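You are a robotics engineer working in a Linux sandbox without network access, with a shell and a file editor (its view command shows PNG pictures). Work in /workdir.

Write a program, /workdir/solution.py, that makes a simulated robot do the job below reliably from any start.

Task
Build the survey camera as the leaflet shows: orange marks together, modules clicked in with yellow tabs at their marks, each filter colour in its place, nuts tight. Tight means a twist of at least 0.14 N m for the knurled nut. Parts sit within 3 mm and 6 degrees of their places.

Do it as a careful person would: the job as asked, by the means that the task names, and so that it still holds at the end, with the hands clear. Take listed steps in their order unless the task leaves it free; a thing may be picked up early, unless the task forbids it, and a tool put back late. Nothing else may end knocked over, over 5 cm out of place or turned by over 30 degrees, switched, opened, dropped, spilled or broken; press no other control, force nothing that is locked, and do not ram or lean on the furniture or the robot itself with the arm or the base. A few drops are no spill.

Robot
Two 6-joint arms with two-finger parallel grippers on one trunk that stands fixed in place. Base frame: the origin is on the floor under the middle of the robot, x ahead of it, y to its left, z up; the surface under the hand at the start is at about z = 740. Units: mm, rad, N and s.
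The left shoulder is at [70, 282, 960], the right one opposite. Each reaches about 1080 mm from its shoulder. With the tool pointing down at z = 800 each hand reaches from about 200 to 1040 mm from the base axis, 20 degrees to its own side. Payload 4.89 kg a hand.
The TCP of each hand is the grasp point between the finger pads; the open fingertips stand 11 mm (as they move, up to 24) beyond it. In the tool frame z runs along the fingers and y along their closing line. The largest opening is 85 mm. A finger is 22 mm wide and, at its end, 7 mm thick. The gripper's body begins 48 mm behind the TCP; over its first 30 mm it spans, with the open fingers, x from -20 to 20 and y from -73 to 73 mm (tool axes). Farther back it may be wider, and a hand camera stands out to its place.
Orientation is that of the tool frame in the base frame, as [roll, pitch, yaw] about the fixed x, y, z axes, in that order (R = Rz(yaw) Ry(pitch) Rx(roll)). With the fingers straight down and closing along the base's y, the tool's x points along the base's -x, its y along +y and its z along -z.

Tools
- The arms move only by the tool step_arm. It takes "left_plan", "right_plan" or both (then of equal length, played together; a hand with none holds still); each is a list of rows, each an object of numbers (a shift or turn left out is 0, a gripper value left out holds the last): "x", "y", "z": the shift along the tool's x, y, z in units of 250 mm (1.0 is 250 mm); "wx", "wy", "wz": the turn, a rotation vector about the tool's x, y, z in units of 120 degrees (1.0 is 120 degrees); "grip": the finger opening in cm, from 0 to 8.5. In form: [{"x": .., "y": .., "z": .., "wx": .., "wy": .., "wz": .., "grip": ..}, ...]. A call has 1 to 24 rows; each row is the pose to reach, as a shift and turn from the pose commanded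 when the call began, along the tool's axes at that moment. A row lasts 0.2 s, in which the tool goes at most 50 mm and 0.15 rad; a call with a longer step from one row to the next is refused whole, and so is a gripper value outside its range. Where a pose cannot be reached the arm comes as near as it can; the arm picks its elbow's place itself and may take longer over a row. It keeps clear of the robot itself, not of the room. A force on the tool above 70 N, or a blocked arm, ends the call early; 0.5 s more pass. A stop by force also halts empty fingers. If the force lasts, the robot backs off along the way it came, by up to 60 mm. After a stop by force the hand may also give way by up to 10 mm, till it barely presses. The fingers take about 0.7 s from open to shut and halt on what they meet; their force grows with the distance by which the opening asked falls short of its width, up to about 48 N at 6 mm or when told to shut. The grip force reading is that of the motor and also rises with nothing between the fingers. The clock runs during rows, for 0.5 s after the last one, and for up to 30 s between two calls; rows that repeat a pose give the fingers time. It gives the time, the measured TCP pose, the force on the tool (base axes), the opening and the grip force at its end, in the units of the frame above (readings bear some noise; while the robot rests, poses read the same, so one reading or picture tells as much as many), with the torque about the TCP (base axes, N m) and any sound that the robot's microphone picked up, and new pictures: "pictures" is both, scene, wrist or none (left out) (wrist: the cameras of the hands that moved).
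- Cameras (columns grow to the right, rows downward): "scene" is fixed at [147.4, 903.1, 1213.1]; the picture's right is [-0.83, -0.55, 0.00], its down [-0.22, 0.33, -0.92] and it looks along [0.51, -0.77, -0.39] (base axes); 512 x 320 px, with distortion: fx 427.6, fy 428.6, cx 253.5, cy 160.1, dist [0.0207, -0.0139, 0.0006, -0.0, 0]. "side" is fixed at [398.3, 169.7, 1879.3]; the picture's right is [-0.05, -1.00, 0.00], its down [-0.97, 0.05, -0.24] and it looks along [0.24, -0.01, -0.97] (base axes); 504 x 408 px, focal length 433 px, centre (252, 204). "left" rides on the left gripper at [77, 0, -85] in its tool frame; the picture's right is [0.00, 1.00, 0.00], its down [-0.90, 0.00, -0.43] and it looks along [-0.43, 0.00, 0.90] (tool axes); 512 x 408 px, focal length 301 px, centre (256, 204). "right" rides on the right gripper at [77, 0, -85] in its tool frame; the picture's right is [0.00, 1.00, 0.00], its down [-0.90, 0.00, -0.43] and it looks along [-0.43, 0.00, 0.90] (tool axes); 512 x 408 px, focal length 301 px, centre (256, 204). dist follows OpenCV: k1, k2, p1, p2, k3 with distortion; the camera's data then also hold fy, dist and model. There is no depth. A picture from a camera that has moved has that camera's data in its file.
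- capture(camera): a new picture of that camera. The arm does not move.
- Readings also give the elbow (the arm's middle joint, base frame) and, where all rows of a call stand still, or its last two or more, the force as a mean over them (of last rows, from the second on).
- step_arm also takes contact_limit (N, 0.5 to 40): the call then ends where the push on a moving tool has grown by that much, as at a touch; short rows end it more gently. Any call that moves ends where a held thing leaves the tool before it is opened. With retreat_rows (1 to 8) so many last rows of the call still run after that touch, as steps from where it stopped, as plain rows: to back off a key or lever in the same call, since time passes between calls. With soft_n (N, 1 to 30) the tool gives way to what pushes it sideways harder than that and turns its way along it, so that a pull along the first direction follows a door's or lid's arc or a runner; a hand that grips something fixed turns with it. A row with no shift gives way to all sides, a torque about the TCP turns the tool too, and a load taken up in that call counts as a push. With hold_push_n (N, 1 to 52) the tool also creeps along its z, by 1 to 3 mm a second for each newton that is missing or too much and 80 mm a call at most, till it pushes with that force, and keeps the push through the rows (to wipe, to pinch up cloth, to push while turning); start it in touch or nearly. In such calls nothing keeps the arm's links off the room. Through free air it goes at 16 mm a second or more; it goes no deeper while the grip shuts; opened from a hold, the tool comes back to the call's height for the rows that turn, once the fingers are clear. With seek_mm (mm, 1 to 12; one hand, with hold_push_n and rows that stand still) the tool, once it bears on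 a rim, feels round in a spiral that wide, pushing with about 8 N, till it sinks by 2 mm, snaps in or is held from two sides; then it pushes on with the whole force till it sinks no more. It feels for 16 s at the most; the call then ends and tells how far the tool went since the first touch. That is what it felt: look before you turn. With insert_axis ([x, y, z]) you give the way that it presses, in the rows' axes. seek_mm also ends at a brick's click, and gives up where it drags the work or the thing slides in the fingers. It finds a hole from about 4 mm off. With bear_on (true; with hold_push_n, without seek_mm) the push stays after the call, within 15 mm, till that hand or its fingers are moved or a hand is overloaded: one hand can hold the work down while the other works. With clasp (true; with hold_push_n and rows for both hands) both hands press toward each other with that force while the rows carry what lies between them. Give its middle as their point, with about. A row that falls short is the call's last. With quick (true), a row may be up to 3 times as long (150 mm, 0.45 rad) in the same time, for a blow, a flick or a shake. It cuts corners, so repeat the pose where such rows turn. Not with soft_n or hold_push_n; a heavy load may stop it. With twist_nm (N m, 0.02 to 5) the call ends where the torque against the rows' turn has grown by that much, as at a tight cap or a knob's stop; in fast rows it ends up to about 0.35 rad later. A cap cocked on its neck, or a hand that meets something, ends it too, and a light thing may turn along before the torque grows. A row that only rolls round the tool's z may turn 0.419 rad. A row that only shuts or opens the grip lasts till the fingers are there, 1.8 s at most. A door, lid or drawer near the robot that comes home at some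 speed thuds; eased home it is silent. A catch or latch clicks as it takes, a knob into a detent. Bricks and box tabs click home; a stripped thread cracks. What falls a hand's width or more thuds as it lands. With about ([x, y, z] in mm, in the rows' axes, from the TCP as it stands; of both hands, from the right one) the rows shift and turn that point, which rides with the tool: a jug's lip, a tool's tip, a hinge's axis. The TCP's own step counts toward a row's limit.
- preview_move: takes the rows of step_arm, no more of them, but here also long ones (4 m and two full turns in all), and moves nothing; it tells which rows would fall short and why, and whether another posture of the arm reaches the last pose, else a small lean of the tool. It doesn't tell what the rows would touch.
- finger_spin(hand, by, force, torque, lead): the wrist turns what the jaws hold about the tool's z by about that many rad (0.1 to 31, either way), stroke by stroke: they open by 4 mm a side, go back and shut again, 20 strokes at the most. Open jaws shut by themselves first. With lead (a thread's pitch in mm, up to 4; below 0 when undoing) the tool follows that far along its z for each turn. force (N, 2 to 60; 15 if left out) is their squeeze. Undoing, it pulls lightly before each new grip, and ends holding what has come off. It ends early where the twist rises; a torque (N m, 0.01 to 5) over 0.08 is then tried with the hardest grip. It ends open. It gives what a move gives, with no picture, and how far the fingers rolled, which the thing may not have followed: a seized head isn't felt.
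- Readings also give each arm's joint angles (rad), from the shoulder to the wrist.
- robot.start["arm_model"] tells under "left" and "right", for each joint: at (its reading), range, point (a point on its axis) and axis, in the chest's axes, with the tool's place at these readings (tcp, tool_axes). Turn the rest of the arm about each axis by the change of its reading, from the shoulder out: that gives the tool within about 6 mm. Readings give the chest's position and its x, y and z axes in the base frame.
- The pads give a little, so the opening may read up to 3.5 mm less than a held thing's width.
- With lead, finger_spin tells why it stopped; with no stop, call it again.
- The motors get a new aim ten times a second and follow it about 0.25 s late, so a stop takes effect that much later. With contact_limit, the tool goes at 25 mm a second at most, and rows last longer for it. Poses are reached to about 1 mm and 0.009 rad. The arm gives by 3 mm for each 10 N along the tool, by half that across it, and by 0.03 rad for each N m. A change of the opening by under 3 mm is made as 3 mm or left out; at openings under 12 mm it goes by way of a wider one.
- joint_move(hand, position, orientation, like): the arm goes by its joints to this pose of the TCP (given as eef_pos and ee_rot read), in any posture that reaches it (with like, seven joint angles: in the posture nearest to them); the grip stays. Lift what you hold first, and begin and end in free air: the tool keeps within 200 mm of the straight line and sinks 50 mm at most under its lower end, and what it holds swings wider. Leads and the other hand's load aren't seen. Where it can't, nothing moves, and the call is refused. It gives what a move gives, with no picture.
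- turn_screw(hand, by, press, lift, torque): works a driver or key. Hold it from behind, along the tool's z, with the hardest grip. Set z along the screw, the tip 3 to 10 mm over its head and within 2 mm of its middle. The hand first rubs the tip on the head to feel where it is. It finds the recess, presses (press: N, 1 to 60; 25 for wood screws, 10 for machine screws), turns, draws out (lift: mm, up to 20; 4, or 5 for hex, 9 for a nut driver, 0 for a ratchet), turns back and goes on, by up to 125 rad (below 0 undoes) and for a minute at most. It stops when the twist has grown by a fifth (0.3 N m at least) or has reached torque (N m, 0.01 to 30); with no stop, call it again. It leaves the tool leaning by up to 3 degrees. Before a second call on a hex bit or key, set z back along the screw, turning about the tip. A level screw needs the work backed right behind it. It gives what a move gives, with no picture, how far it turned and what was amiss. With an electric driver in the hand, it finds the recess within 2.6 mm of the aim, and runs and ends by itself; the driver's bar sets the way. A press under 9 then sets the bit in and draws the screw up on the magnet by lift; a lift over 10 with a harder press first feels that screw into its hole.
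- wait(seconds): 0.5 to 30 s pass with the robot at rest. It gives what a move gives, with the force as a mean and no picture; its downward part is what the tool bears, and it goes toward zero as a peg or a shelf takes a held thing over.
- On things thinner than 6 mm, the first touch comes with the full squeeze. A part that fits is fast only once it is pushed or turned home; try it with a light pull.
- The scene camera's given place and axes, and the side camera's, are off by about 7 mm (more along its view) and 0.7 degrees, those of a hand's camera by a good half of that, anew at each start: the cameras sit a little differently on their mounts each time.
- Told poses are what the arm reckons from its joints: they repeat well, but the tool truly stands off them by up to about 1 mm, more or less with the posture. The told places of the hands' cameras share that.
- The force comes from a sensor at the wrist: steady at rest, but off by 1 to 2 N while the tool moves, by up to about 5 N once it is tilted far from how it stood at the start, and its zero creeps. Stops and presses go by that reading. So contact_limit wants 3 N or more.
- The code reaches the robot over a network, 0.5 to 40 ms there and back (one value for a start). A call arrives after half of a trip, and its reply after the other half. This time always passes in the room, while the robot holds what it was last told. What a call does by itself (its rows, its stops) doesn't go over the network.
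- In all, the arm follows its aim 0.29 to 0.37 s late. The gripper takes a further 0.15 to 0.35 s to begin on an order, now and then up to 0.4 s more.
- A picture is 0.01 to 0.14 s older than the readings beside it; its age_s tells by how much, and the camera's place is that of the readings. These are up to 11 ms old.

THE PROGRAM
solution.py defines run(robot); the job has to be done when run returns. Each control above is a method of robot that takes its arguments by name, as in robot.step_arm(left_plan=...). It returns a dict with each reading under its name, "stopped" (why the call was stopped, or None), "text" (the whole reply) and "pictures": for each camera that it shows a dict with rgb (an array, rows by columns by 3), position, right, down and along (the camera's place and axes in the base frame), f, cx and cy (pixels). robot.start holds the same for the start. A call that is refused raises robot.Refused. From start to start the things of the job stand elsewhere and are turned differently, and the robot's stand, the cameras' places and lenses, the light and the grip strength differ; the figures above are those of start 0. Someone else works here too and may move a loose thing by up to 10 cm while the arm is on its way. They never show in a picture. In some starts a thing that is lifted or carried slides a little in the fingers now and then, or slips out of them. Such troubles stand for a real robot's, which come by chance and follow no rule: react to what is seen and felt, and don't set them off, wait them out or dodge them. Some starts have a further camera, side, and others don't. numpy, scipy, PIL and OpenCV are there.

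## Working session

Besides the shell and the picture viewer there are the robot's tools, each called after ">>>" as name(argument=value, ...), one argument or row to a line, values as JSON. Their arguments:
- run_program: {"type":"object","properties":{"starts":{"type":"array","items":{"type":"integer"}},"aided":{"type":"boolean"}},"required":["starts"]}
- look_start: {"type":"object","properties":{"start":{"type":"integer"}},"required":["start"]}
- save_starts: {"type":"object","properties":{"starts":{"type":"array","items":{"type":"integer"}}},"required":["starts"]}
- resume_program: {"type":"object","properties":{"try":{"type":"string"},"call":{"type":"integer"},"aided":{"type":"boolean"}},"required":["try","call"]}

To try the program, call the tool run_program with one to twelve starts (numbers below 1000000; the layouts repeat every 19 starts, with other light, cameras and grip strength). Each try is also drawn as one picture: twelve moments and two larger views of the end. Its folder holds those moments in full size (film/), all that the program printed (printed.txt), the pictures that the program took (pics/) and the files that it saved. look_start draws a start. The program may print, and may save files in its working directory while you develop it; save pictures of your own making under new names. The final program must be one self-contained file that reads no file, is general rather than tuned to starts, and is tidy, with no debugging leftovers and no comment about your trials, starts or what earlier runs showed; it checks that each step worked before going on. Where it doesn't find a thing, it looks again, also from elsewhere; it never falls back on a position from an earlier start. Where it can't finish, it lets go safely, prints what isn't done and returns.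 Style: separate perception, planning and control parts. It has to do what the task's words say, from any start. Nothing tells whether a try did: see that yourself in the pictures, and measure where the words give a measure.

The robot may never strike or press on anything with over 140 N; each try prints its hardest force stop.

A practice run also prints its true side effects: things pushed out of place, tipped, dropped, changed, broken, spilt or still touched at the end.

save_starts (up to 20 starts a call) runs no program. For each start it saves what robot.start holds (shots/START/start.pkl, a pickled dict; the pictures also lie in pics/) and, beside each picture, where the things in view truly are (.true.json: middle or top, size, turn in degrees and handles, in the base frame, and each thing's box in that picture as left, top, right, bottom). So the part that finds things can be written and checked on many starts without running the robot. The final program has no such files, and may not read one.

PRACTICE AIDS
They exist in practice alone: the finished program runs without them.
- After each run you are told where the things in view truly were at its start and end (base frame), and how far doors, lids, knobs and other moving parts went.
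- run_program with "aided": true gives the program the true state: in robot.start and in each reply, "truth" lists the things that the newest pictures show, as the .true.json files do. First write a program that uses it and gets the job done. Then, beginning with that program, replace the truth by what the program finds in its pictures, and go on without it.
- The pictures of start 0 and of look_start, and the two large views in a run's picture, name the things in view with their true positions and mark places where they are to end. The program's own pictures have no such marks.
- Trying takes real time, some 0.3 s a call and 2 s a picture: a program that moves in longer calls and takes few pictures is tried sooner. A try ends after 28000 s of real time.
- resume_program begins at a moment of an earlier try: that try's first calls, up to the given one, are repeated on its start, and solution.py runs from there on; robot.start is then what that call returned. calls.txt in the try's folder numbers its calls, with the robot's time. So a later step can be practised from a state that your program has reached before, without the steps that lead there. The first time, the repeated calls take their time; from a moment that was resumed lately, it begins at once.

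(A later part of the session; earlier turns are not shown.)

```bash
cd /workdir; cat src/c_fit.py src/c_kfind.py
```

```text
# ======================================================================================
# Perception: pictures, and fitting a part's edges to them
# ======================================================================================

CAMERA_ON_TOOL = make_pose((77, 0, -85), turn((0, -np.arcsin(0.43), 0)) @ turn(UP * np.pi / 2))


def nudge(change):
    """The small motion given by three shifts and a rotation vector."""
    return make_pose(change[:3], turn(change[3:]))


def tones_of(rgb):
    """The two hue values and the logarithm of the brightness."""
    logs = np.log(rgb + 4)
    return np.stack([logs[..., 0] - logs[..., 1], logs[..., 2] - logs[..., 1], np.log(rgb.mean(axis=-1) + 4)], -1)


def sort_colours(rgb):
    """A picture's tones, with the light's cast and strength taken out (the bench has brightness
    0), and the masks of bench and tray."""
    tones = tones_of(cv2.GaussianBlur(rgb, (0, 0), 0.8))
    sparse = tones[::4, ::4].reshape(-1, 3)
    sparse = sparse[sparse[:, 2] > np.percentile(sparse[:, 2], 90) - 1.0]
    casts = np.vstack([(sparse - tone)[np.linalg.norm(sparse[:, :2] - tone[:2], axis=1) < 0.17]
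                       for tone in ((*BENCH_HUE, 0.0), (*TRAY_HUE, 0.35))])
    tones -= np.median(casts, axis=0) if len(casts) > 100 else (0, 0, np.median(sparse[:, 2]))
    bench = (np.linalg.norm(tones[..., :2] - BENCH_HUE, axis=2) < 0.14) & (np.abs(tones[..., 2]) < 0.55)
    tray = (np.linalg.norm(tones[..., :2] - TRAY_HUE, axis=2) < 0.24) & (tones[..., 2] > -0.6)
    return tones, bench.astype(np.float32), tray.astype(np.float32)


class View:
    """A picture of a hand camera. mount is how the camera truly sits, from its told place."""

    def __init__(self, picture, gap, mount):
        self.rgb = np.asarray(picture['rgb'], np.float32)
        self.tones, self.bench, self.tray = sort_colours(self.rgb)
        self.focal = float(picture['f'])
        self.centre = np.array([picture['cx'], picture['cy']], float)
        axes = np.column_stack([picture[key] for key in ('right', 'down', 'along')])
        self.told = make_pose(picture['position'], Rotation.from_matrix(axes).as_matrix())
        self.tool = self.told @ inverse(CAMERA_ON_TOOL)
        self.gap = gap
        self.hidden = np.zeros(self.rgb.shape[:2], np.uint8)
        self.set_mount(mount)
        self._hide_fingers()

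    def set_mount(self, mount):
        self.mount = mount
        self.pose = self.told @ mount
        self.eye = self.pose[:3, 3]

    def project(self, points, pose=None):
        pose = self.pose if pose is None else pose
        local = (points - pose[:3, 3]) @ pose[:3, :3]
        return self.centre + self.focal * local[..., :2] / np.maximum(local[..., 2:], 1.0)

    def ground(self, pixels, z):
        """Where the rays through these pixels meet the level z."""
        plane = (np.asarray(pixels, float) - self.centre) / self.focal
        rays = np.concatenate([plane, np.ones_like(plane[..., :1])], axis=-1) @ self.pose[:3, :3].T
        return self.eye + rays * (z - self.eye[2]) / np.minimum(rays[..., 2:], -1e-3)

    def sample(self, pixels, image=None):
        pixels = np.asarray(pixels, np.float32)
        grid = pixels.reshape(len(pixels), -1, 2)
        image = self.rgb if image is None else image
        values = cv2.remap(image, grid, None, cv2.INTER_LINEAR, borderMode=cv2.BORDER_REPLICATE)
        return values.reshape(pixels.shape[:-1] + image.shape[2:])

    def at(self, points, image):
        """What an image of this view holds at points of the room."""
        return self.sample(self.project(np.asarray(points, float)), image)

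    def shows(self, pixels, hidden=None):
        hidden = self.hidden if hidden is None else hidden
        size = np.array(hidden.shape[::-1])
        index = np.clip(np.round(pixels), 0, size - 1).astype(int)
        return np.all((pixels > 3) & (pixels < size - 4), axis=-1) & (hidden[index[..., 1], index[..., 0]] == 0)

    def paint(self, mask, points):
        """Marks the convex hull of these points of the room in a mask."""
        hull = cv2.convexHull(np.round(self.project(points)).astype(np.int32))
        cv2.fillConvexPoly(mask, hull, 1)

    def _hide_fingers(self):
        for side in (-1, 1):
            corners = [[(s * (half + 1.2), side * y, z + 1.2) for s in (-1, 1) for y in (near - 1, far + 1.5)]
                       for half, near, far, z in finger_sections(self.gap)]
            for lower, upper in zip(corners, corners[1:]):
                self.paint(self.hidden, apply(self.tool, lower + upper))


@dataclass
class Match:
    """Edge samples of a part, and the edges found for them in one view."""
    view: View
    points: np.ndarray
    pixels: np.ndarray
    normals: np.ndarray
    found: np.ndarray

    def misfit(self, pose, camera=None):
        return np.sum((self.view.project(apply(pose, self.points), camera) - self.pixels) * self.normals, axis=1)


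def match_edges(view, edges, pose, reach, hidden=None):
    """Searches reach pixels to either side of each edge sample for the picture's edge."""
    rows = edges(apply(inverse(pose), view.eye))
    pixels = view.project(apply(pose, rows[:, :3]))
    keep = view.shows(pixels, hidden)
    rows, pixels = rows[keep], pixels[keep]
    if len(rows) == 0:
        return Match(view, rows[:, :3], pixels, pixels, np.zeros(0, bool))
    along, outward = (view.project(apply(pose, rows[:, :3] + 0.1 * rows[:, k:k + 3])) - pixels for k in (3, 6))
    along /= np.linalg.norm(along, axis=1, keepdims=True) + 1e-12
    normals = np.c_[along[:, 1], -along[:, 0]]
    normals *= np.where(np.sum(normals * outward, axis=1) < 0, -1, 1)[:, None]

    step, border = 0.5, 4
    count = int(np.ceil(reach / step)) + border
    offsets = np.arange(-count, count + 1) * step
    line = pixels[:, None] + offsets[:, None] * normals[:, None]
    profile = sum(view.sample(line + k * along[:, None]) for k in (-1, 0, 1)) / 3
    slope = ndimage.gaussian_filter1d(profile, 1.3, axis=1, order=1) / step
    strength = np.where(rows[:, 9:].any(axis=1)[:, None], np.einsum('nsc,nc->ns', slope, rows[:, 9:]),
                        np.linalg.norm(slope, axis=2))
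    before, here, after = (strength[:, border + k:len(offsets) - border + k] for k in (-1, 0, 1))
    offsets = offsets[border:-border]
    peaks = np.where((here >= before) & (here > after), here, 0) * np.exp(-(offsets / reach) ** 2)
    best = (np.arange(len(rows)), peaks.argmax(axis=1))
    curve = np.minimum(before[best] - 2 * here[best] + after[best], -1e-6)
    offset = offsets[best[1]] + step * np.clip(0.5 * (before[best] - after[best]) / curve, -1, 1)
    found = (peaks[best] > 0) & (here[best] > 2.5 + 0.02 * profile.mean(axis=(1, 2)))
    return Match(view, rows[:, :3], pixels + offset[:, None] * normals, normals, found)


def robust_step(misfit, spread, scale):
    """The change of parameters that best removes misfit(change), sparing outliers.
    spread tells how far each parameter may be expected to change."""
    spread = np.asarray(spread, float)
    change = np.zeros(len(spread))
    base = misfit(change)
    probes = np.diag(spread * 1e-3)
    slopes = np.column_stack([(misfit(probe) - base) * 1e3 for probe in probes])
    for _ in range(6):
        weights = 1 / (1 + ((base + slopes @ change) / scale) ** 2) ** 2
        weighted = slopes.T * weights
        change = -np.linalg.solve(weighted @ slopes + np.eye(len(spread)) * scale ** 2, weighted @ base)
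    return change * spread


@dataclass
class Fit:
    """A part's pose, the share of its edges that were found there, and how many were in view."""
    pose: np.ndarray
    score: float
    count: int


SLIDE = (5, 5, 0, 0, 0, 0)            # what a fit may change, along and about the part's axes
SLIDE_TURN = (5, 5, 0, 0, 0, 0.2)
LEVEL = (5, 5, 3, 0, 0, 0.2)
LEANING = (5, 5, 3, 0.05, 0.05, 0.2)
TUMBLED = (5, 5, 5, 0.3, 0.3, 0.3)


def fit_pose(views, edges, pose, freedom=SLIDE_TURN, reaches=(6, 4, 2.5, 2), hidden=None):
    free = np.flatnonzero(freedom)
    basis = np.eye(6)[free]
    for reach in reaches:
        matches = [match_edges(view, edges, pose, reach, hidden) for view in views]
        if sum(m.found.sum() for m in matches) < 6:
            return Fit(pose, 0.0, sum(len(m.found) for m in matches))

        def misfit(change):
            moved = pose @ nudge(change @ basis)
            return np.concatenate([m.misfit(moved)[m.found] for m in matches])

        pose = pose @ nudge(robust_step(misfit, np.take(freedom, free), max(0.8, 0.45 * reach)) @ basis)
    agree = np.concatenate([m.found & (np.abs(m.misfit(pose)) < 0.8) for m in matches])
    return Fit(pose, float(agree.mean()), len(agree))


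def fit_mount(views, edges, poses, mount):
    """Finds the camera's mount and a level part's pose together, from views all round the part.
    poses are where each view alone puts it."""
    spread = np.r_[4, 4, 4, 0.01, 0.01, 0.01, 10, 10, 5, 0.2]
    pose = poses[0]
    for scale in (20, 2, 1.2, 0.8, 0.8):
        matches = [match_edges(view, edges, own, 2.5) for view, own in zip(views, poses)]

        def moved(change):
            return mount @ nudge(change[:6]), pose @ flat_pose(*change[6:])

        def misfit(change):
            camera, part = moved(change)
            return np.concatenate([m.misfit(part, m.view.told @ camera)[m.found] for m in matches])

        mount, pose = moved(robust_step(misfit, spread, scale))
        if scale < 2:
            poses = [pose] * len(views)
            for view in views:
                view.set_mount(mount)
    scores = [np.mean(m.found & (np.abs(m.misfit(pose)) < 0.8)) if len(m.found) else 0.0 for m in matches]
    return mount, Fit(pose, float(min(scores)), sum(len(m.found) for m in matches))


# ======================================================================================
# Perception: finding the parts in a picture
# ======================================================================================

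PLAIN_MARK = 0.25    # an orange mark that shows this plainly is beyond doubt
PLAIN_TAB = 0.08


class Grid:
    """Square cells on the bench, as the pixels of a picture from straight above."""

    def __init__(self, low, high, step):
        self.low, self.step = np.asarray(low, float), step
        self.shape = tuple(int(n) + 1 for n in (np.asarray(high) - self.low) / step)

    def place(self, cells):
        return self.low + np.asarray(cells) * self.step

    def cell(self, places):
        cells = np.round((np.asarray(places)[..., :2] - self.low) / self.step).astype(int)
        return tuple(np.moveaxis(np.clip(cells, 0, np.subtract(self.shape, 1)), -1, 0))

    def points(self, z):
        places = self.place(np.moveaxis(np.indices(self.shape), 0, -1))
        return np.dstack([places, np.full(self.shape, z)])

    def pixels(self, view, z):
        """Where the view shows each cell at this level, and whether it does so, steeply enough."""
        points = self.points(z)
        pixels = view.project(points)
        steep = np.linalg.norm(points[..., :2] - view.eye[:2], axis=2) < 1.5 * (view.eye[2] - z)
        return pixels, view.shows(pixels) & steep


def peaks_of(image, spacing, floor):
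    """The cells that top their surroundings, highest first."""
    size = 2 * int(spacing) + 1
    cells = np.argwhere((image == cv2.dilate(image, np.ones((size, size), np.uint8))) & (image > floor))
    taken, peaks = np.zeros(image.shape, np.uint8), []
    for cell in cells[np.argsort(-image[tuple(cells.T)])]:
        if not taken[tuple(cell)]:
            peaks.append(cell)
            cv2.circle(taken, (int(cell[1]), int(cell[0])), size, 1, -1)
    return peaks


def ring(pose, radius, z, count=24):
    return apply(pose, np.c_[circle(0, 0, radius, count)[0], np.full(count, z)])


def ground_round(view, points):
    """The shares of bench and of tray among those of the points that the view shows."""
    points = points[view.shows(view.project(points))]
    return (view.at(points, view.bench).mean(), view.at(points, view.tray).mean()) if len(points) else (0.0, 0.0)


def stood_on_ground(view, pose, points, bench_z):
    """The pose, slid along the line of sight onto the bench or tray that shows at these points
    of the part's frame; None where something else lies round it."""
    bench, tray = ground_round(view, apply(pose, points))
    if bench + tray < 0.45:
        return None
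    z = bench_z + (TRAY_FLOOR if tray > 2.2 * bench else 0.0)
    return shifted(pose, view.ground(view.project(pose[:3, 3]), z) - pose[:3, 3])


def turned_to_mark(view, kind, fit):
    """A chassis, board or cover with its ends told apart by the orange mark."""
    def orange(pose):
        spots = np.array(kind.mark, float)
        here, left, right = (view.at(apply(pose, spots + (x, 0, 0)), view.tones) @ (0.7, -0.7, 0) for x in (0, -13, 13))
        seen = view.shows(view.project(apply(pose, spots)))
        return float(np.max(seen * np.minimum(here - np.maximum(left, right), here - 0.2)))

    poses = [fit.pose, fit.pose @ flat_pose(0, 0, 0, np.pi)]
    marks = [max(orange(pose), 0.0) for pose in poses]
    return Part(kind, poses[int(np.argmax(marks))], fit.score, abs(marks[0] - marks[1]))


def edge_field(view, grid, z):
    """For each cell, the direction of the edge that crosses it, as cosine and sine of twice its angle."""
    pixels, seen = grid.pixels(view, z)
    top = view.sample(pixels, np.log(cv2.GaussianBlur(view.rgb, (0, 0), 0.8) + 20))
    dx, dy = (cv2.Sobel(top, cv2.CV_32F, 1 - k, k) / 8 for k in (1, 0))
    double = np.dstack([np.sum(dx * dx - dy * dy, axis=2), np.sum(2 * dx * dy, axis=2)])
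    double /= np.linalg.norm(double, axis=2, keepdims=True) + 0.05 ** 2
    return cv2.GaussianBlur(double * seen[..., None], (0, 0), 0.8)


def likely_poses(view, kind, grid, z):
    """Where the edges of a long part could lie in the view, best first."""
    rows = kind.edges(np.array([0, 0, 1e4]))
    half = int(kind.radius / grid.step) + 2
    field = edge_field(view, grid, z + kind.face)
    yaws = np.radians(np.arange(0, 180, 4))
    agreement = np.zeros((len(yaws),) + grid.shape, np.float32)
    for yaw, total in zip(yaws, agreement):
        cells = np.round(apply(flat_pose(0, 0, 0, yaw), rows[:, :3])[:, :2] / grid.step).astype(int) + half
        angles = 2 * (np.arctan2(rows[:, 7], rows[:, 6]) + yaw)
        for channel, weights in enumerate(direction(angles) / len(rows)):
            stencil = np.zeros((2 * half + 1,) * 2, np.float32)
            np.add.at(stencil, tuple(cells.T), weights)
            total += cv2.filter2D(field[..., channel], -1, stencil, borderType=cv2.BORDER_CONSTANT)
    return [flat_pose(*grid.place(cell), z, yaws[agreement[:, cell[0], cell[1]].argmax()])
            for cell in peaks_of(agreement.max(axis=0), 3, 0.15)[:5]]


def fit_long_part(view, kind, pose, freedom=SLIDE_TURN, share=0.45):
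    """The chassis, board or cover near this pose, if the view shows that share of it there."""
    fit = fit_pose([view], kind.edges, pose, freedom, (8, 5, 3, 2))
    enough = fit.count > share * len(kind.edges(UP * 1e4))
    return turned_to_mark(view, kind, fit) if enough and fit.score > 0.55 else None


def find_long_part(view, kind, centre, span, bench_z, freedom=SLIDE_TURN):
    """The chassis, the board or the cover, if it lies within span of the centre."""
    grid = Grid(centre - span - kind.radius, centre + span + kind.radius, 2.5)
    surround = hull_of(kind, np.eye(4), 0.0, 17.0)
    poses = [stood_on_ground(view, pose, surround, bench_z)
             for pose in likely_poses(view, kind, grid, bench_z + TRAY_FLOOR / 2)]
    parts = [fit_long_part(view, kind, pose, freedom) for pose in poses if pose is not None]
    return max(filter(None, parts), key=lambda part: part.score, default=None)


def refind_long_part(view, part, bench_z):
    """A chassis, board or cover seen anew, where it was or near by; None if it doesn't show."""
    seen = fit_long_part(view, part.kind, part.pose, share=0.35)
    if seen is None or seen.score < 0.7:
        found = [seen, find_long_part(view, part.kind, part.place, 115, bench_z)]
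        seen = max(filter(None, found), key=lambda other: other.score, default=None)
    if seen is None:
        return None
    if seen.mark < PLAIN_MARK:
        same_way = abs(yaw_between(seen.pose, part.pose)) < np.pi / 2
        seen = replace(seen, pose=seen.pose @ flat_pose(0, 0, 0, 0 if same_way else np.pi),
                       mark=part.mark * (apart(seen.pose, part.pose) < 10))
    if part.kind.guide:
        seen.pose = fit_pose([view], part.kind.guide, seen.pose, reaches=(3, 2, 2)).pose
    return seen


def filter_colour(view, points):
    """The filter colour that shows at all these points, or None."""
    hues = view.at(points, view.tones)
    hue = np.median(hues, axis=0)
    colour = min(FILTER_HUES, key=lambda name: np.linalg.norm(hue[:2] - FILTER_HUES[name]))
    even = np.mean(np.linalg.norm(hues[:, :2] - hue[:2], axis=1) < 0.2 + 0.15 * np.linalg.norm(hue[:2]))
    bright = hue[2] > (0.1 if colour == 'white' else -0.85)
    plain = np.linalg.norm(hue[:2] - FILTER_HUES[colour]) < min(0.35, np.linalg.norm(hue[:2] - BENCH_HUE),
                                                                np.linalg.norm(hue[:2] - TRAY_HUE))
    return colour if even > 0.7 and bright and plain else None


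def yellow_at(view, points):
    tones = view.at(points, view.tones)
    return np.maximum(-tones[:, 1] - 0.3 - 0.5 * np.maximum(tones[:, 0] - 0.3, 0), 0) * (tones[:, 2] > -1.0)


def tab_of(view, pose):
    """The yaw that a module's yellow tab gives it, and how plainly the tab shows. A tab that
    doesn't show is behind the lens."""
    angles = yaw_of(pose) + np.arange(72) * 2 * np.pi / 72
    yellow = np.max([yellow_at(view, ring(pose, radius, 7.6, 72)) for radius in (11.8, 12.8, 13.8)], axis=0)
    yellow = ndimage.gaussian_filter1d(yellow, 2.0, mode='wrap')
    away = pose[:2, 3] - view.eye[:2]
    angle = angles[yellow.argmax()] if yellow.max() > 0.03 else np.arctan2(away[1], away[0])
    return angle - TAB_ANGLE, float(yellow.max())


def darkness(view, points, level=-0.3):
    return np.mean(view.at(points, view.tones)[:, 2] < level)


def fit_small_part(view, kind, pose):
    """The module, cup or nut near this pose, if the view shows one there."""
    per_pixel = np.linalg.norm(view.eye - pose[:3, 3]) / view.focal
    reaches = (max(3.0, 4.5 / per_pixel), max(2.5, 2.5 / per_pixel), 2)
    if kind is MODULE:
        pose = flat_pose(*pose[:3, 3], tab_of(view, pose)[0])
        pose = fit_pose([view], kind.edges, pose, SLIDE, reaches[:2]).pose
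        pose = flat_pose(*pose[:3, 3], tab_of(view, pose)[0])
        fit = fit_pose([view], kind.edges, pose, SLIDE_TURN, reaches[1:])
        part = Part(kind, fit.pose, fit.score, tab_of(view, fit.pose)[1])
        body = ring(fit.pose, 10.3, 6.0)
        looks_right = darkness(view, body) > 0.25 and sum(ground_round(view, body)) < 0.35
    else:
        fit = fit_pose([view], kind.edges, pose, SLIDE, reaches)
        top = np.vstack([ring(fit.pose, 10.3, 24), ring(fit.pose, 13.6, 18.3)])
        part = Part(kind, fit.pose, fit.score, colour=filter_colour(view, top) if kind is CUP else '')
        looks_right = part.colour if kind is CUP else (
            darkness(view, ring(fit.pose, 6.5, 8.0)) > 0.5 and sum(ground_round(view, ring(fit.pose, 14.5, 7.0))) > 0.6)
    whole = view.shows(view.project(ring(fit.pose, kind.radius, kind.face))).mean() > 0.8
    return part if looks_right and whole and fit.score > 0.55 else None


def patches_under(mask, area, step):
    """The connected patches of a mask of cells that are smaller than this area."""
    labels = ndimage.label(mask)[0]
    return mask & (np.bincount(labels.ravel()) * step ** 2 < area)[labels]


def blobs(view, grid, z, known):
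    """The places, at level z, of the small patches that are neither bench, tray nor a known part."""
    ground = (np.maximum(view.bench, view.tray) > 0).astype(np.uint8)
    ground = cv2.morphologyEx(ground, cv2.MORPH_OPEN, np.ones((3, 3), np.uint8))
    for part in known:
        view.paint(ground, hull_of(part.kind, part.pose, part.kind.face))
    pixels, seen = grid.pixels(view, z)
    things = (view.sample(pixels, ground) == 0) | patches_under(view.sample(pixels, view.tray) > 0.5, 1400, grid.step)
    things = (things | patches_under(~things, 200, grid.step)) & seen
    depth = cv2.GaussianBlur(cv2.distanceTransform(things.astype(np.uint8), cv2.DIST_L2, 5), (0, 0), 1.0) * grid.step
    return [np.r_[grid.place(cell), z] for cell in peaks_of(depth, 7 / grid.step, 5.0) if depth[tuple(cell)] < 22]


def hull_of(kind, pose, height=None, margin=0.0):
    """Points round a part's body, up to this height."""
    body = np.array(kind.body)
    rays = direction(np.arange(24) * np.pi / 12).T
    outer = body[np.argmax(body[:, :2] @ rays.T + body[:, 2:3], axis=0)]
    outline = outer[:, :2] + (outer[:, 2:3] + margin) * rays
    return apply(pose, [(x, y, z) for x, y in outline for z in (0, kind.height if height is None else height)])


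def identify(view, pixel, z):
    """The small part that stands at level z and shows round this pixel, or None."""
    best = None
    for shift in ((0, 0), (2.5, 0), (-2.5, 0), (0, 2.5), (0, -2.5)):
        for kind, height in ((CUP, CUP.face), (CUP, CUP.height), (MODULE, MODULE.face), (NUT, NUT.face)):
            place = view.ground(pixel, z + height)[:2] + shift
            part = fit_small_part(view, kind, flat_pose(*place, z))
            if part and (best is None or (part.kind is CUP, part.score) > (best.kind is CUP, best.score)):
                best = part
        if best and best.score > 0.8:
            break
    return best


def find_small_parts(view, centre, span, bench_z, known=()):
    """The modules, cups and nuts that stand within span of the centre."""
    found = []
    for point in blobs(view, Grid(centre - span, centre + span, 1.2), bench_z + 12, known):
        if any(np.linalg.norm(view.project(point) - view.project(apply(part.pose, UP * 12)))
               * np.linalg.norm(view.eye - point) / view.focal < part.kind.radius for part in found):
            continue
        ground = stood_on_ground(view, make_pose(point), ring(np.eye(4), 24, 0), bench_z)
        if ground is None:
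            continue
        part = identify(view, view.project(point), ground[2, 3])
        if part and all(apart(part.pose, other.pose) > 12 for other in found):
            found.append(part)
    return found


def shows_fitted(view, step, chassis):
    """Whether the view shows a step's part in its seat, the right way round."""
    seat = step.seat(chassis)
    if not view.shows(view.project(apply(seat, UP * step.kind.face))):
        return False
    if step.kind is NUT:
        return darkness(view, ring(seat, 6.5, 8.0), -0.1) > 0.6
    if step.kind is MODULE:
        yaw, plainness = tab_of(view, seat)
        board_shows = np.mean(view.at(ring(seat, 7.0, 0.0), view.tones)[:, 1] > 0.3) > 0.3
        return not board_shows and (plainness < PLAIN_TAB or abs(wrap(yaw - yaw_of(seat))) < 0.3)
    part = fit_long_part(view, step.kind, seat) if step.kind.mark else fit_small_part(view, step.kind, seat)
    if part is None or apart(part.pose, seat) > 3.0 or part.colour != step.colour:
        return False
    return step.kind is CUP or part.mark < PLAIN_MARK or abs(yaw_between(part.pose, seat)) < 0.1
```

```bash
cd /workdir; cat src/c_lstray.py src/c_scene.py
```

```text
# ======================================================================================
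# Perception: finding a stray part, however it lies, by paint that nothing else explains
# ======================================================================================

def paint_likeness(tones):
    """For each paint, how likely it is to show as each pixel does. Gloss makes a paint paler."""
    def bell(hue, brightness, hue_spread, spread):
        spreads = np.float32([hue_spread, hue_spread, spread])
        return np.exp(-np.sum(((tones - np.float32([*hue, brightness])) / spreads) ** 2, axis=-1) / 2) / spreads.prod()

    likeness = []
    for hue, brightness, spread, mirroring in PAINTS.values():
        depth = np.linalg.norm(hue)
        own = np.mean([bell(np.multiply(hue, 1 - pale), brightness + depth * pale, 0.05 + 0.06 * depth, spread)
                       for pale in np.linspace(-0.4, 0.4, 5)], axis=0)
        mirrored = np.mean([bell(np.add(hue, np.multiply(ground, share)), brightness - 0.1, 0.16 + 0.1 * depth, 0.55)
                            for ground in (BENCH_HUE, TRAY_HUE) for share in (0.15, 0.8)], axis=0)
        likeness.append((1 - mirroring) * own + mirroring * mirrored)
    return np.array(likeness)


def render(view, points, paints):
    """For each pixel, the distance and the paint of the nearest of these points; paint -1 is none."""
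    nothing = 1e5 * 16 - 1
    keys = np.full(view.hidden.shape, nothing, np.float32)
    pixels = view.project(points)
    seen = view.shows(pixels)
    columns, rows = np.round(pixels[seen]).astype(int).T
    distances = np.linalg.norm(points[seen] - view.eye, axis=1)
    np.minimum.at(keys, (rows, columns), (16 * np.round(distances) + paints[seen]).astype(np.float32))
    keys = cv2.erode(keys, np.ones((3, 3), np.uint8))
    return keys // 16, np.where(keys < nothing, keys % 16, -1)


class Evidence:
    """What a view shows besides the ground and the known surface. gains tells, for each paint and
    pixel, how much better that paint explains the pixel than they do, from -1 to 1. beyond
    marks the pixels that show floor or leaflet in the place of the bench."""

    def __init__(self, view, known, beyond):
        self.view = view
        self.distance, paints = render(view, *known)
        likeness = paint_likeness(view.tones)
        expected = np.where((paints < 0) & ~beyond, 0.5, 2.0)    # for what shows in none of the paints
        backgrounds = {'bench': 0.6, 'tray': 0.4, 'dark': 0.5 * beyond, 'shaded white': 0.5 * beyond, 'white': beyond}
        for number, name in enumerate(PAINTS):
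            share = np.float32((paints == number) + (paints < 0) * backgrounds.get(name, 0.0))
            expected += likeness[number] * cv2.GaussianBlur(share, (0, 0), 1.5)
        self.gains = (likeness - expected) / (likeness + expected)

    def at(self, points, paints):
        """The gains of these paints at these points, and whether each point is in plain view."""
        pixels = self.view.project(points)
        columns, rows = (np.clip(pixels[..., k] + 0.5, 0, size - 1).astype(int)
                         for k, size in enumerate(self.distance.shape[::-1]))
        unhidden = np.linalg.norm(points - self.view.eye, axis=-1) < self.distance[rows, columns] + 3
        return self.gains[paints, rows, columns], self.view.shows(pixels) & unhidden


def stray_places(evidence, sought, grid, region, bench_z, bias):
    """Where in the region the middle of the sought part may be, the likeliest point first."""
    paint = np.bincount(sought.skin.paints, np.maximum(sought.skin.normals[:, 2], 0)).argmax()
    heights = bench_z + np.arange(6, 60, 7)
    maps = np.zeros((len(heights),) + grid.shape, np.float32)
    for z, image in zip(heights, maps):
        points = grid.points(z)[region]
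        gains, seen = map(np.array, zip(*(item.at(points, paint) for item in evidence)))
        image[region] = np.sum(np.maximum(gains, -0.2) * seen, axis=0) / (np.sum(seen, axis=0) + 0.7)
        image[:] = cv2.GaussianBlur(image, (0, 0), 0.35 * sought.kind.radius / grid.step)
    peaks = peaks_of(np.float32(maps.max(axis=0) + bias) * region, sought.kind.radius / grid.step, 0.05)
    return [np.r_[grid.place(cell), heights[maps[:, cell[0], cell[1]].argmax()]] for cell in peaks]


def support(evidence, part, poses, count):
    """For each of these poses of a part, the gain over its visible skin, and the size of that skin."""
    skin, turns, origins = part.skin, poses[:, :3, :3], poses[:, :3, 3]
    points = skin.points[:count] @ turns.transpose(0, 2, 1) + origins[:, None]
    gain, size = np.zeros((2, len(poses)))
    for item in evidence:
        sight = np.einsum('nc,ncd->nd', item.view.eye - origins, turns)
        sight /= np.linalg.norm(sight, axis=1, keepdims=True)
        gains, seen = item.at(points, skin.paints[:count])
        seen &= skin.exposed[np.argmax(sight @ SIGHT_LINES.T, axis=1), :count]
        weights = np.maximum(sight @ skin.normals[:count].T, 0) * seen
        gain += np.mean(weights * gains, axis=1)
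        size += np.mean(weights, axis=1)
    return 4 * gain / len(evidence), 4 * size / len(evidence)


def unrest(relief, part, poses):
    """How far each pose is from lying on the relief: sunk into it, or in the air."""
    points = part.skin.points[:300] @ poses[:, :3, :3].transpose(0, 2, 1) + poses[:, None, :3, 3]
    heights = points[..., 2] - relief(points)
    return 0.5 * np.mean(np.clip(-heights - 0.5, 0, 5), axis=1) + 0.01 * np.maximum(heights.min(axis=1) - 2, 0)


def scattered(poses, middle, shifts, rotvecs):
    """The poses, each shifted, and turned about the part's middle."""
    poses = np.array(np.broadcast_to(poses, (len(shifts), 4, 4)))
    middles = poses[:, :3, :3] @ middle + poses[:, :3, 3] + shifts
    poses[:, :3, :3] = Rotation.from_rotvec(rotvecs).as_matrix() @ poses[:, :3, :3]
    poses[:, :3, 3] = middles - poses[:, :3, :3] @ middle
    return poses


def search_poses(evidence, relief, sought, point):
    """The poses near the point in which the sought part explains the views best. Many guesses
    climb uphill in ever smaller steps, and the worse ones drop out."""
    def merit_of(poses):
        count = int(np.clip(200000 // len(poses), 200, sought.skin.exposed.shape[1]))
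        return support(evidence, sought, poses, count)[0] - unrest(relief, sought, poses) + 0.01 * poses[:, 2, 2]

    random, guesses, brood = np.random.default_rng(0), 3000, 24
    kind, middle, span = sought.kind, UP * sought.kind.face, 12 + 0.5 * sought.kind.radius
    poses = scattered(make_pose(point - middle), middle, random.uniform(-1, 1, (guesses, 3)) * (span, span, 25),
                      np.outer(random.uniform(0, 2 * np.pi, guesses), UP))
    poses = scattered(poses, middle, np.zeros((guesses, 3)),
                      random.normal(0, 0.25 if kind.mark else 1.4, (guesses, 3)) * (1, 1, 0))
    poses = poses[np.argsort(-merit_of(poses))[:36]]
    for step in np.geomspace(0.4 * span, 0.5, 40):
        steps = random.normal(0, step, (len(poses) * brood, 6)) * random.random((len(poses) * brood, 6))
        steps[::brood] = 0
        poses = scattered(np.repeat(poses, brood, axis=0), middle, steps[:, :3], steps[:, 3:] * 3 / kind.radius)
        merit = merit_of(poses)
        best = merit.reshape(-1, brood).argmax(axis=1) + np.arange(0, len(poses), brood)
        poses = poses[best[np.argsort(-merit[best])][:max(len(best) - 1, 5)]]
    return poses


def level_fits(views, kind, poses):
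    """Fits of a long part's edges, from those of these poses in which it lies face up."""
    level = flat_pose(*apply(poses[0], UP * kind.face), yaw_of(poses[0])) @ make_pose(-UP * kind.face)
    return [fit_pose(views, kind.edges, pose @ flat_pose(0, 0, 0, yaw), LEANING, (8, 6, 4, 3, 2))
            for pose in (level, *poses) if lean_of(pose) < 0.9 for yaw in (0, np.pi)]


def tumbled_fits(views, kind, pose):
    """The best fits of a small part's silhouette, turned every way about its middle at this pose."""
    edges, middle = SILHOUETTES[kind.name], UP * kind.height / 2
    starts = [make_pose(apply(pose, middle), Rotation.align_vectors([axis], [UP])[0].as_matrix()) @ flat_pose(*-middle, yaw)
              for axis in sphere_points(60) for yaw in np.arange(1 if kind.round else 3) * np.pi / 3]
    fits = sorted((fit_pose(views, edges, start, TUMBLED, (6, 4, 3)) for start in starts), key=lambda fit: -fit.score)
    return [fit_pose(views, edges, fit.pose, TUMBLED, (4, 3, 2, 2)) for fit in fits[:25]]


def find_stray(evidence, relief, sought, point):
    """The sought part near the point, or None. Its paint tells roughly how it lies, and its edges settle that."""
    def mean_gain(pose):
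        gain, size = support(evidence, sought, pose[None], sought.skin.exposed.shape[1])
        return float(gain[0] / (size[0] + 0.05) - unrest(relief, sought, pose[None])[0])

    kind, views = sought.kind, [item.view for item in evidence]
    poses = search_poses(evidence, relief, sought, point)
    if not kind.mark:
        fit = max(tumbled_fits(views, kind, poses[0]), key=lambda fit: fit.score + mean_gain(fit.pose))
        plain = fit.score > 0.45 and mean_gain(fit.pose) > 0.0
        return replace(sought, pose=fit.pose, score=fit.score) if plain else None
    fit = max(level_fits(views, kind, poses), key=lambda fit: fit.score)
    if fit.score > 0.6 and mean_gain(fit.pose) > max(0.05, mean_gain(poses[0]) - 0.15):
        return replace(sought, pose=fit.pose, score=fit.score)
    return replace(sought, pose=poses[0], score=0.0) if mean_gain(poses[0]) > 0.15 else None


# ======================================================================================
# Perception: what is known of the bench and of everything on it
# ======================================================================================

STATION = 680.0    # the kit lies within this distance of the chassis


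def agreed(sightings):
    """One part for each place that several sightings give, the surest first."""
    groups = []
    for part in sorted(sightings, key=lambda part: -part.score):
        group = next((g for g in groups if g[0].name == part.name and apart(g[0].pose, part.pose) < 15), None)
        groups.append([part]) if group is None else group.append(part)
    parts = []
    for group in sorted(groups, key=lambda g: -sum(part.score ** 4 for part in g)):
        marked = max(group, key=lambda part: part.mark * part.score)
        pose = flat_pose(*group[0].pose[:3, 3], yaw_of(marked.pose))
        if all(apart(pose, other.pose) > 15 for other in parts):
            parts.append(replace(marked, pose=pose, score=sum(part.score ** 4 for part in group)))
    return parts


class Scene:
    """The assembly, the loose parts, the trays and the free bench."""

    def __init__(self):
        self.bench_z = BENCH_Z
        self.done = []
        self.assembly = None
        self.loose = []
        self.misses = []    # the places where handling a part has failed
        self.lost_at = {}   # by the name of a part, where it was last known to be
        self.unsure = []    # sightings that have to be checked from near by
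        self.grid = Grid((350, -900), (1200, 900), 2.0)
        self.bench = self.tray = self.ground = np.zeros(self.grid.shape, bool)
        self.bench_room = self.tray_room = np.zeros(self.grid.shape, np.float32)
        self.rims = self.fixtures = np.empty((0, 4))

    @property
    def steps_left(self):
        return [step for step in LEAFLET if step not in self.done]

    def wanted(self):
        """How many parts of each kind and colour are needed besides the known ones."""
        return (collections.Counter((step.kind, step.colour) for step in self.steps_left)
                - collections.Counter((part.kind, part.colour) for part in self.loose))

    def missing(self):
        """The parts that are needed but not known, the large ones first."""
        return [Part(kind, np.eye(4), mark=0.0, colour=colour, stray=True)
                for kind, colour in sorted(self.wanted().elements(), key=lambda item: -item[0].radius)]

    def misses_at(self, place):
        return sum(np.linalg.norm(miss - place) < 12 for miss in self.misses)

    def doubtful(self):
        """The parts that have failed so often that they may not lie as they seem to."""
        return [part for part in self.loose if not part.stray and self.misses_at(part.place) >= 2]

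    def long_parts(self):
        return [part for part in [self.assembly] + self.loose if part and part.kind.mark]

    def obstacles(self, without=()):
        """Everything that stands on the bench, as discs (x, y, radius, top)."""
        return np.vstack([self.fixtures] + [part.discs() for part in [self.assembly] + self.loose if part not in without])

    def _search(self, views, kind):
        known = [part for part in self.long_parts() if part.kind.name == kind.name]
        sightings = [fit_long_part(view, kind, part.pose) for view in views for part in known]
        if not any(sightings):
            sightings = [find_long_part(view, kind, view.eye[:2] + (150, 0), np.array([220, 300]), self.bench_z)
                         for view in views]
        return agreed(filter(None, sightings))[:1]

    def read_long_parts(self, views):
        """Finds chassis, board and cover in views from high up. A chassis that doesn't show is
        taken to be covered."""
        self.assembly = next(iter(self._search(views, assembly_kind(self.done))), self.assembly)
        parts = [part for step in self.steps_left if step.kind.mark for part in self._search(views, step.kind)]
        self.loose = [part for part in parts if not (self.assembly and part.overlaps(self.assembly))]

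    def read_all(self, views):
        """Builds the scene anew from views from high up. Small parts that may have fallen over
        are left to be hunted for: doubtful ones and, once a part has been lost, those in new places."""
        def trusted(part):
            return part.kind.mark or not self.lost_at or any(
                old.name == part.name and apart(old.pose, part.pose) < 10 for old in before)

        for part in self.doubtful():
            self.lose(part, part.place)
            self.misses = [miss for miss in self.misses if np.linalg.norm(miss - part.place) >= 12]
        before = [part for part in self.loose if not part.stray]
        self.read_long_parts(views)
        small = agreed(part for view in views for part in find_small_parts(
            view, view.eye[:2] + (150, 0), np.array([300, 450]), self.bench_z, self.long_parts()))
        self._map_ground(views, self.loose + small)
        parts, self.loose, self.unsure = self.loose + small, [], []
        for part in parts:
            if self.belongs(part) and self.wanted()[part.kind, part.colour]:
                (self.loose if trusted(part) else self.unsure).append(part)

    def surface(self):
        """Points on all known parts and on the trays' rims, and their paints."""
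        chassis = self.assembly.pose
        parts = [Part(step.kind, step.seat(chassis), colour=step.colour) for step in self.done]
        parts += [Part(CHASSIS, chassis)] + self.loose
        post = np.vstack([ring(np.eye(4), 4.0, -z, 10) for z in np.arange(0, TRAY_RIM, 1.5)] + [ring(np.eye(4), 2.0, 0, 6)])
        rims = (self.rims[:, None, [0, 1, 3]] + post).reshape(-1, 3)
        return (np.vstack([rims] + [apply(part.pose, part.skin.points) for part in parts]),
                np.concatenate([np.full(len(rims), list(PAINTS).index('tray rim'))] + [part.skin.paints for part in parts]))

    def evidence(self, views):
        """What the views show besides everything that is known."""
        def beyond(view):
            floor, *above = (view.ground(pixels, self.bench_z + z) for z in (0, 30, 60, 100))
            leaflet = [~self.ground[self.grid.cell(points)] & (points[..., 0] > self.assembly.place[0])
                       for points in above]
            return np.any([~self.ground[self.grid.cell(floor)]] + leaflet, axis=0)

        pixels, known = np.moveaxis(np.indices(views[0].hidden.shape)[::-1], 0, -1), self.surface()
        return [Evidence(view, known, beyond(view)) for view in views]

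    def relief(self):
        """Gives a function that tells how high the ground and all that is known reach at given places."""
        heights, (points, _) = self.bench_z + TRAY_FLOOR * (self.tray_room > 3), self.surface()
        np.maximum.at(heights, self.grid.cell(points), points[:, 2])
        heights = ndimage.grey_erosion(ndimage.grey_closing(heights, 2), 3)
        return lambda places: heights[self.grid.cell(places)]

    def stray_places(self, views, sought):
        """Where views from high up hint at a missing part. Unsure sightings and places near where
        parts were lost come earlier, and those that were tried in vain come later."""
        def near(place, reach):
            return np.exp(-np.sum((places - place) ** 2, axis=2) / reach ** 2)

        places = self.grid.points(0.0)[..., :2]
        region = ndimage.binary_dilation(self.ground, iterations=5) & (near(self.assembly.place, STATION) > 1 / np.e)
        bias = np.max([0 * region] + [(0.3 if name == sought.name else 0.1) * near(place, 80)
                                      for name, place in self.lost_at.items()], axis=0)
        bias = (bias + sum(0.4 * near(part.place, 20) for part in self.unsure if part.name == sought.name)
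                - sum(0.15 * near(miss, 25) for miss in self.misses))
        return stray_places(self.evidence(views), sought, self.grid, region, self.bench_z, bias)

    def add_stray(self, part, near, high):
        """Takes in a part that was hunted down. One that stands on the ground as it should is no stray."""
        self.unsure = [other for other in self.unsure if apart(other.pose, part.pose) > 15]
        standing = lean_of(part.pose) < 0.15 and abs(part.pose[2, 3] - self.ground_z(part.place)) < 3.5
        if not (standing and not part.kind.mark and any(self.refind(view, part, 30) for view in near)):
            self.loose.append(part)
            self._map_ground(high, self.loose)

    def belongs(self, part):
        """Whether a part stands free on this station's bench or trays."""
        if any(part.overlaps(other) for other in [self.assembly] + self.loose if other.stray or other is self.assembly):
            return False
        cell = self.grid.cell(part.place)
        on_tray = part.pose[2, 3] > self.bench_z + TRAY_FLOOR / 2
        return apart(part.pose, self.assembly.pose) < STATION and (self.tray_room if on_tray else self.bench_room)[cell] > 0

    def update(self, view, centre, span):
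        """Takes in what a near view shows of the small parts round the centre, and tells them."""
        seen = []
        for part in find_small_parts(view, centre, span, self.bench_z, self.long_parts()):
            if self.belongs(part):
                old = [other for other in self.loose if not other.kind.mark and apart(other.pose, part.pose) < 12]
                self.loose = [other for other in self.loose if other not in old] + [part]
                seen.append(part)
        self.loose = [part for part in self.loose if part.kind.mark or part.stray or part in seen or not is_gone(view, part)]
        return seen

    def refind(self, view, part, span):
        """A part as a near view shows it, where it was or near by; None if it doesn't show."""
        if part.kind.mark:
            seen = refind_long_part(view, part, self.bench_z)
        else:
            others = [other for other in self.loose if other is not part]
            seen = [new for new in self.update(view, part.place, span)
                    if new.name == part.name and all(apart(new.pose, other.pose) > 10 for other in others)]
            seen = min(seen, key=lambda new: apart(new.pose, part.pose), default=None)
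        return seen and self.swap(part, seen)

    def swap(self, old, new):
        """Puts a new sighting of a part in the place of the old one."""
        if old is self.assembly:
            self.assembly = new
        else:
            self.loose = [part for part in self.loose if part not in (old, new)] + [new]
        return new

    def forget(self, part):
        self.loose = [other for other in self.loose if other is not part]

    def lose(self, part, place):
        self.forget(part)
        self.lost_at[part.name] = place

    def ground_z(self, place):
        return self.bench_z + (TRAY_FLOOR if self.tray_room[self.grid.cell(place)] > 0 else 0.0)

    def _footprint(self, part, margin):
        mask = np.zeros(self.grid.shape, np.uint8)
        outline = np.column_stack(self.grid.cell(hull_of(part.kind, part.pose, margin=margin))[::-1])
        return cv2.fillConvexPoly(mask, cv2.convexHull(outline.astype(np.int32)), 1) > 0

    def _map_ground(self, views, parts):
        """Maps bench, trays and leaflet. Ground that is hidden now stays as it was seen before."""
        bench, tray = np.zeros((2,) + self.grid.shape, bool)
        for view in views:
            (low, low_seen), (high, high_seen) = (self.grid.pixels(view, self.bench_z + z) for z in (0, TRAY_RIM))
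            bench |= low_seen & (view.sample(low, view.bench) > 0.5)
            tray |= low_seen & high_seen & (view.sample(low, view.tray) * view.sample(high, view.tray) > 0.5)
        bench, tray = bench | (self.bench & ~tray), tray | (self.tray & ~bench)
        for part in [self.assembly] + parts:
            if part.stray:
                bench |= self._footprint(part, 5.0) & ~tray
            elif part.pose[2, 3] < self.bench_z + TRAY_FLOOR / 2:
                bench |= self._footprint(part, 5.0)
                tray &= ~self._footprint(part, 3.0)
        self.bench, self.tray = bench, tray
        own, any_tray, self.rims = self._map_trays(views, tray)
        level = ndimage.binary_closing(bench | any_tray, iterations=6)
        self.ground = ndimage.binary_fill_holes(ndimage.binary_closing(level, iterations=12)) & (own | ~any_tray)
        self.bench_room, self.tray_room = (ndimage.distance_transform_edt(mask) * self.grid.step
                                           for mask in (level & ~any_tray, own))
        self.fixtures = np.vstack([self.rims, self._backdrop(level)])

    def _map_trays(self, views, tray):
        """The masks of this station's trays and of all trays, and the rims as discs."""
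        own, every = np.zeros((2,) + self.grid.shape, np.uint8)
        rims = [np.empty((0, 4))]
        labels, count = ndimage.label(ndimage.binary_closing(ndimage.binary_opening(tray), iterations=3))
        for label in np.flatnonzero(np.bincount(labels.ravel())[1:] * self.grid.step ** 2 > 8000) + 1:
            box = centre, size, degrees = cv2.minAreaRect(np.argwhere(labels == label).astype(np.float32))
            corners = np.round(cv2.boxPoints(box)[:, ::-1]).astype(np.int32)
            cv2.fillConvexPoly(every, corners, 1)
            pose = flat_pose(*self.grid.place(centre), self.bench_z, np.radians(degrees))
            if abs(pose[1, 3] - self.assembly.pose[1, 3]) < STATION - 200:
                cv2.fillConvexPoly(own, corners, 1)
                rims += [self._wall(views, pose @ flat_pose(0, 0, 0, k * np.pi / 2), *np.roll(size, k) * self.grid.step)
                         for k in range(4)]
        return own > 0, every > 0, np.vstack(rims)

    @staticmethod
    def _wall(views, tray_pose, across, length):
        pose = tray_pose @ flat_pose(across / 2, 0)
        fit = fit_pose(views, wall_edges(length), pose, (5, 0, 0, 0, 0, 0.02), (7, 4, 2))
        along = np.arange(1 - length / 2, length / 2, 3.0)
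        tops = apply(fit.pose if fit.score > 0.4 else pose, [(-4.0, y, TRAY_RIM) for y in along])
        return np.c_[tops[:, :2], np.full(len(tops), 4.3), tops[:, 2]]

    def _backdrop(self, ground):
        """What hides the bench behind the chassis (the leaflet), taken to lean back steeply."""
        depth = ndimage.distance_transform_edt(~ground) * self.grid.step
        cells = np.argwhere((depth > 4) & (depth < 100) & (np.indices(depth.shape) % 6 == 0).all(axis=0))
        places = self.grid.place(cells)
        offset = places - self.assembly.place
        rows = np.c_[places, np.full(len(cells), 7.0), self.bench_z + 5 + 1.9 * depth[tuple(cells.T)]]
        return rows[(offset[:, 0] > 50) & (np.abs(offset[:, 1]) < 400)]


def is_gone(view, part):
    """Whether the view shows bare ground where a small part stood."""
    points = ring(part.pose, 4.0, part.kind.face, 12)
    return bool(view.shows(view.project(points)).all()) and sum(ground_round(view, points)) > 0.9 and (
        part.kind is not CUP or sum(ground_round(view, ring(part.pose, 4.0, part.kind.height, 12))) > 0.9)
```

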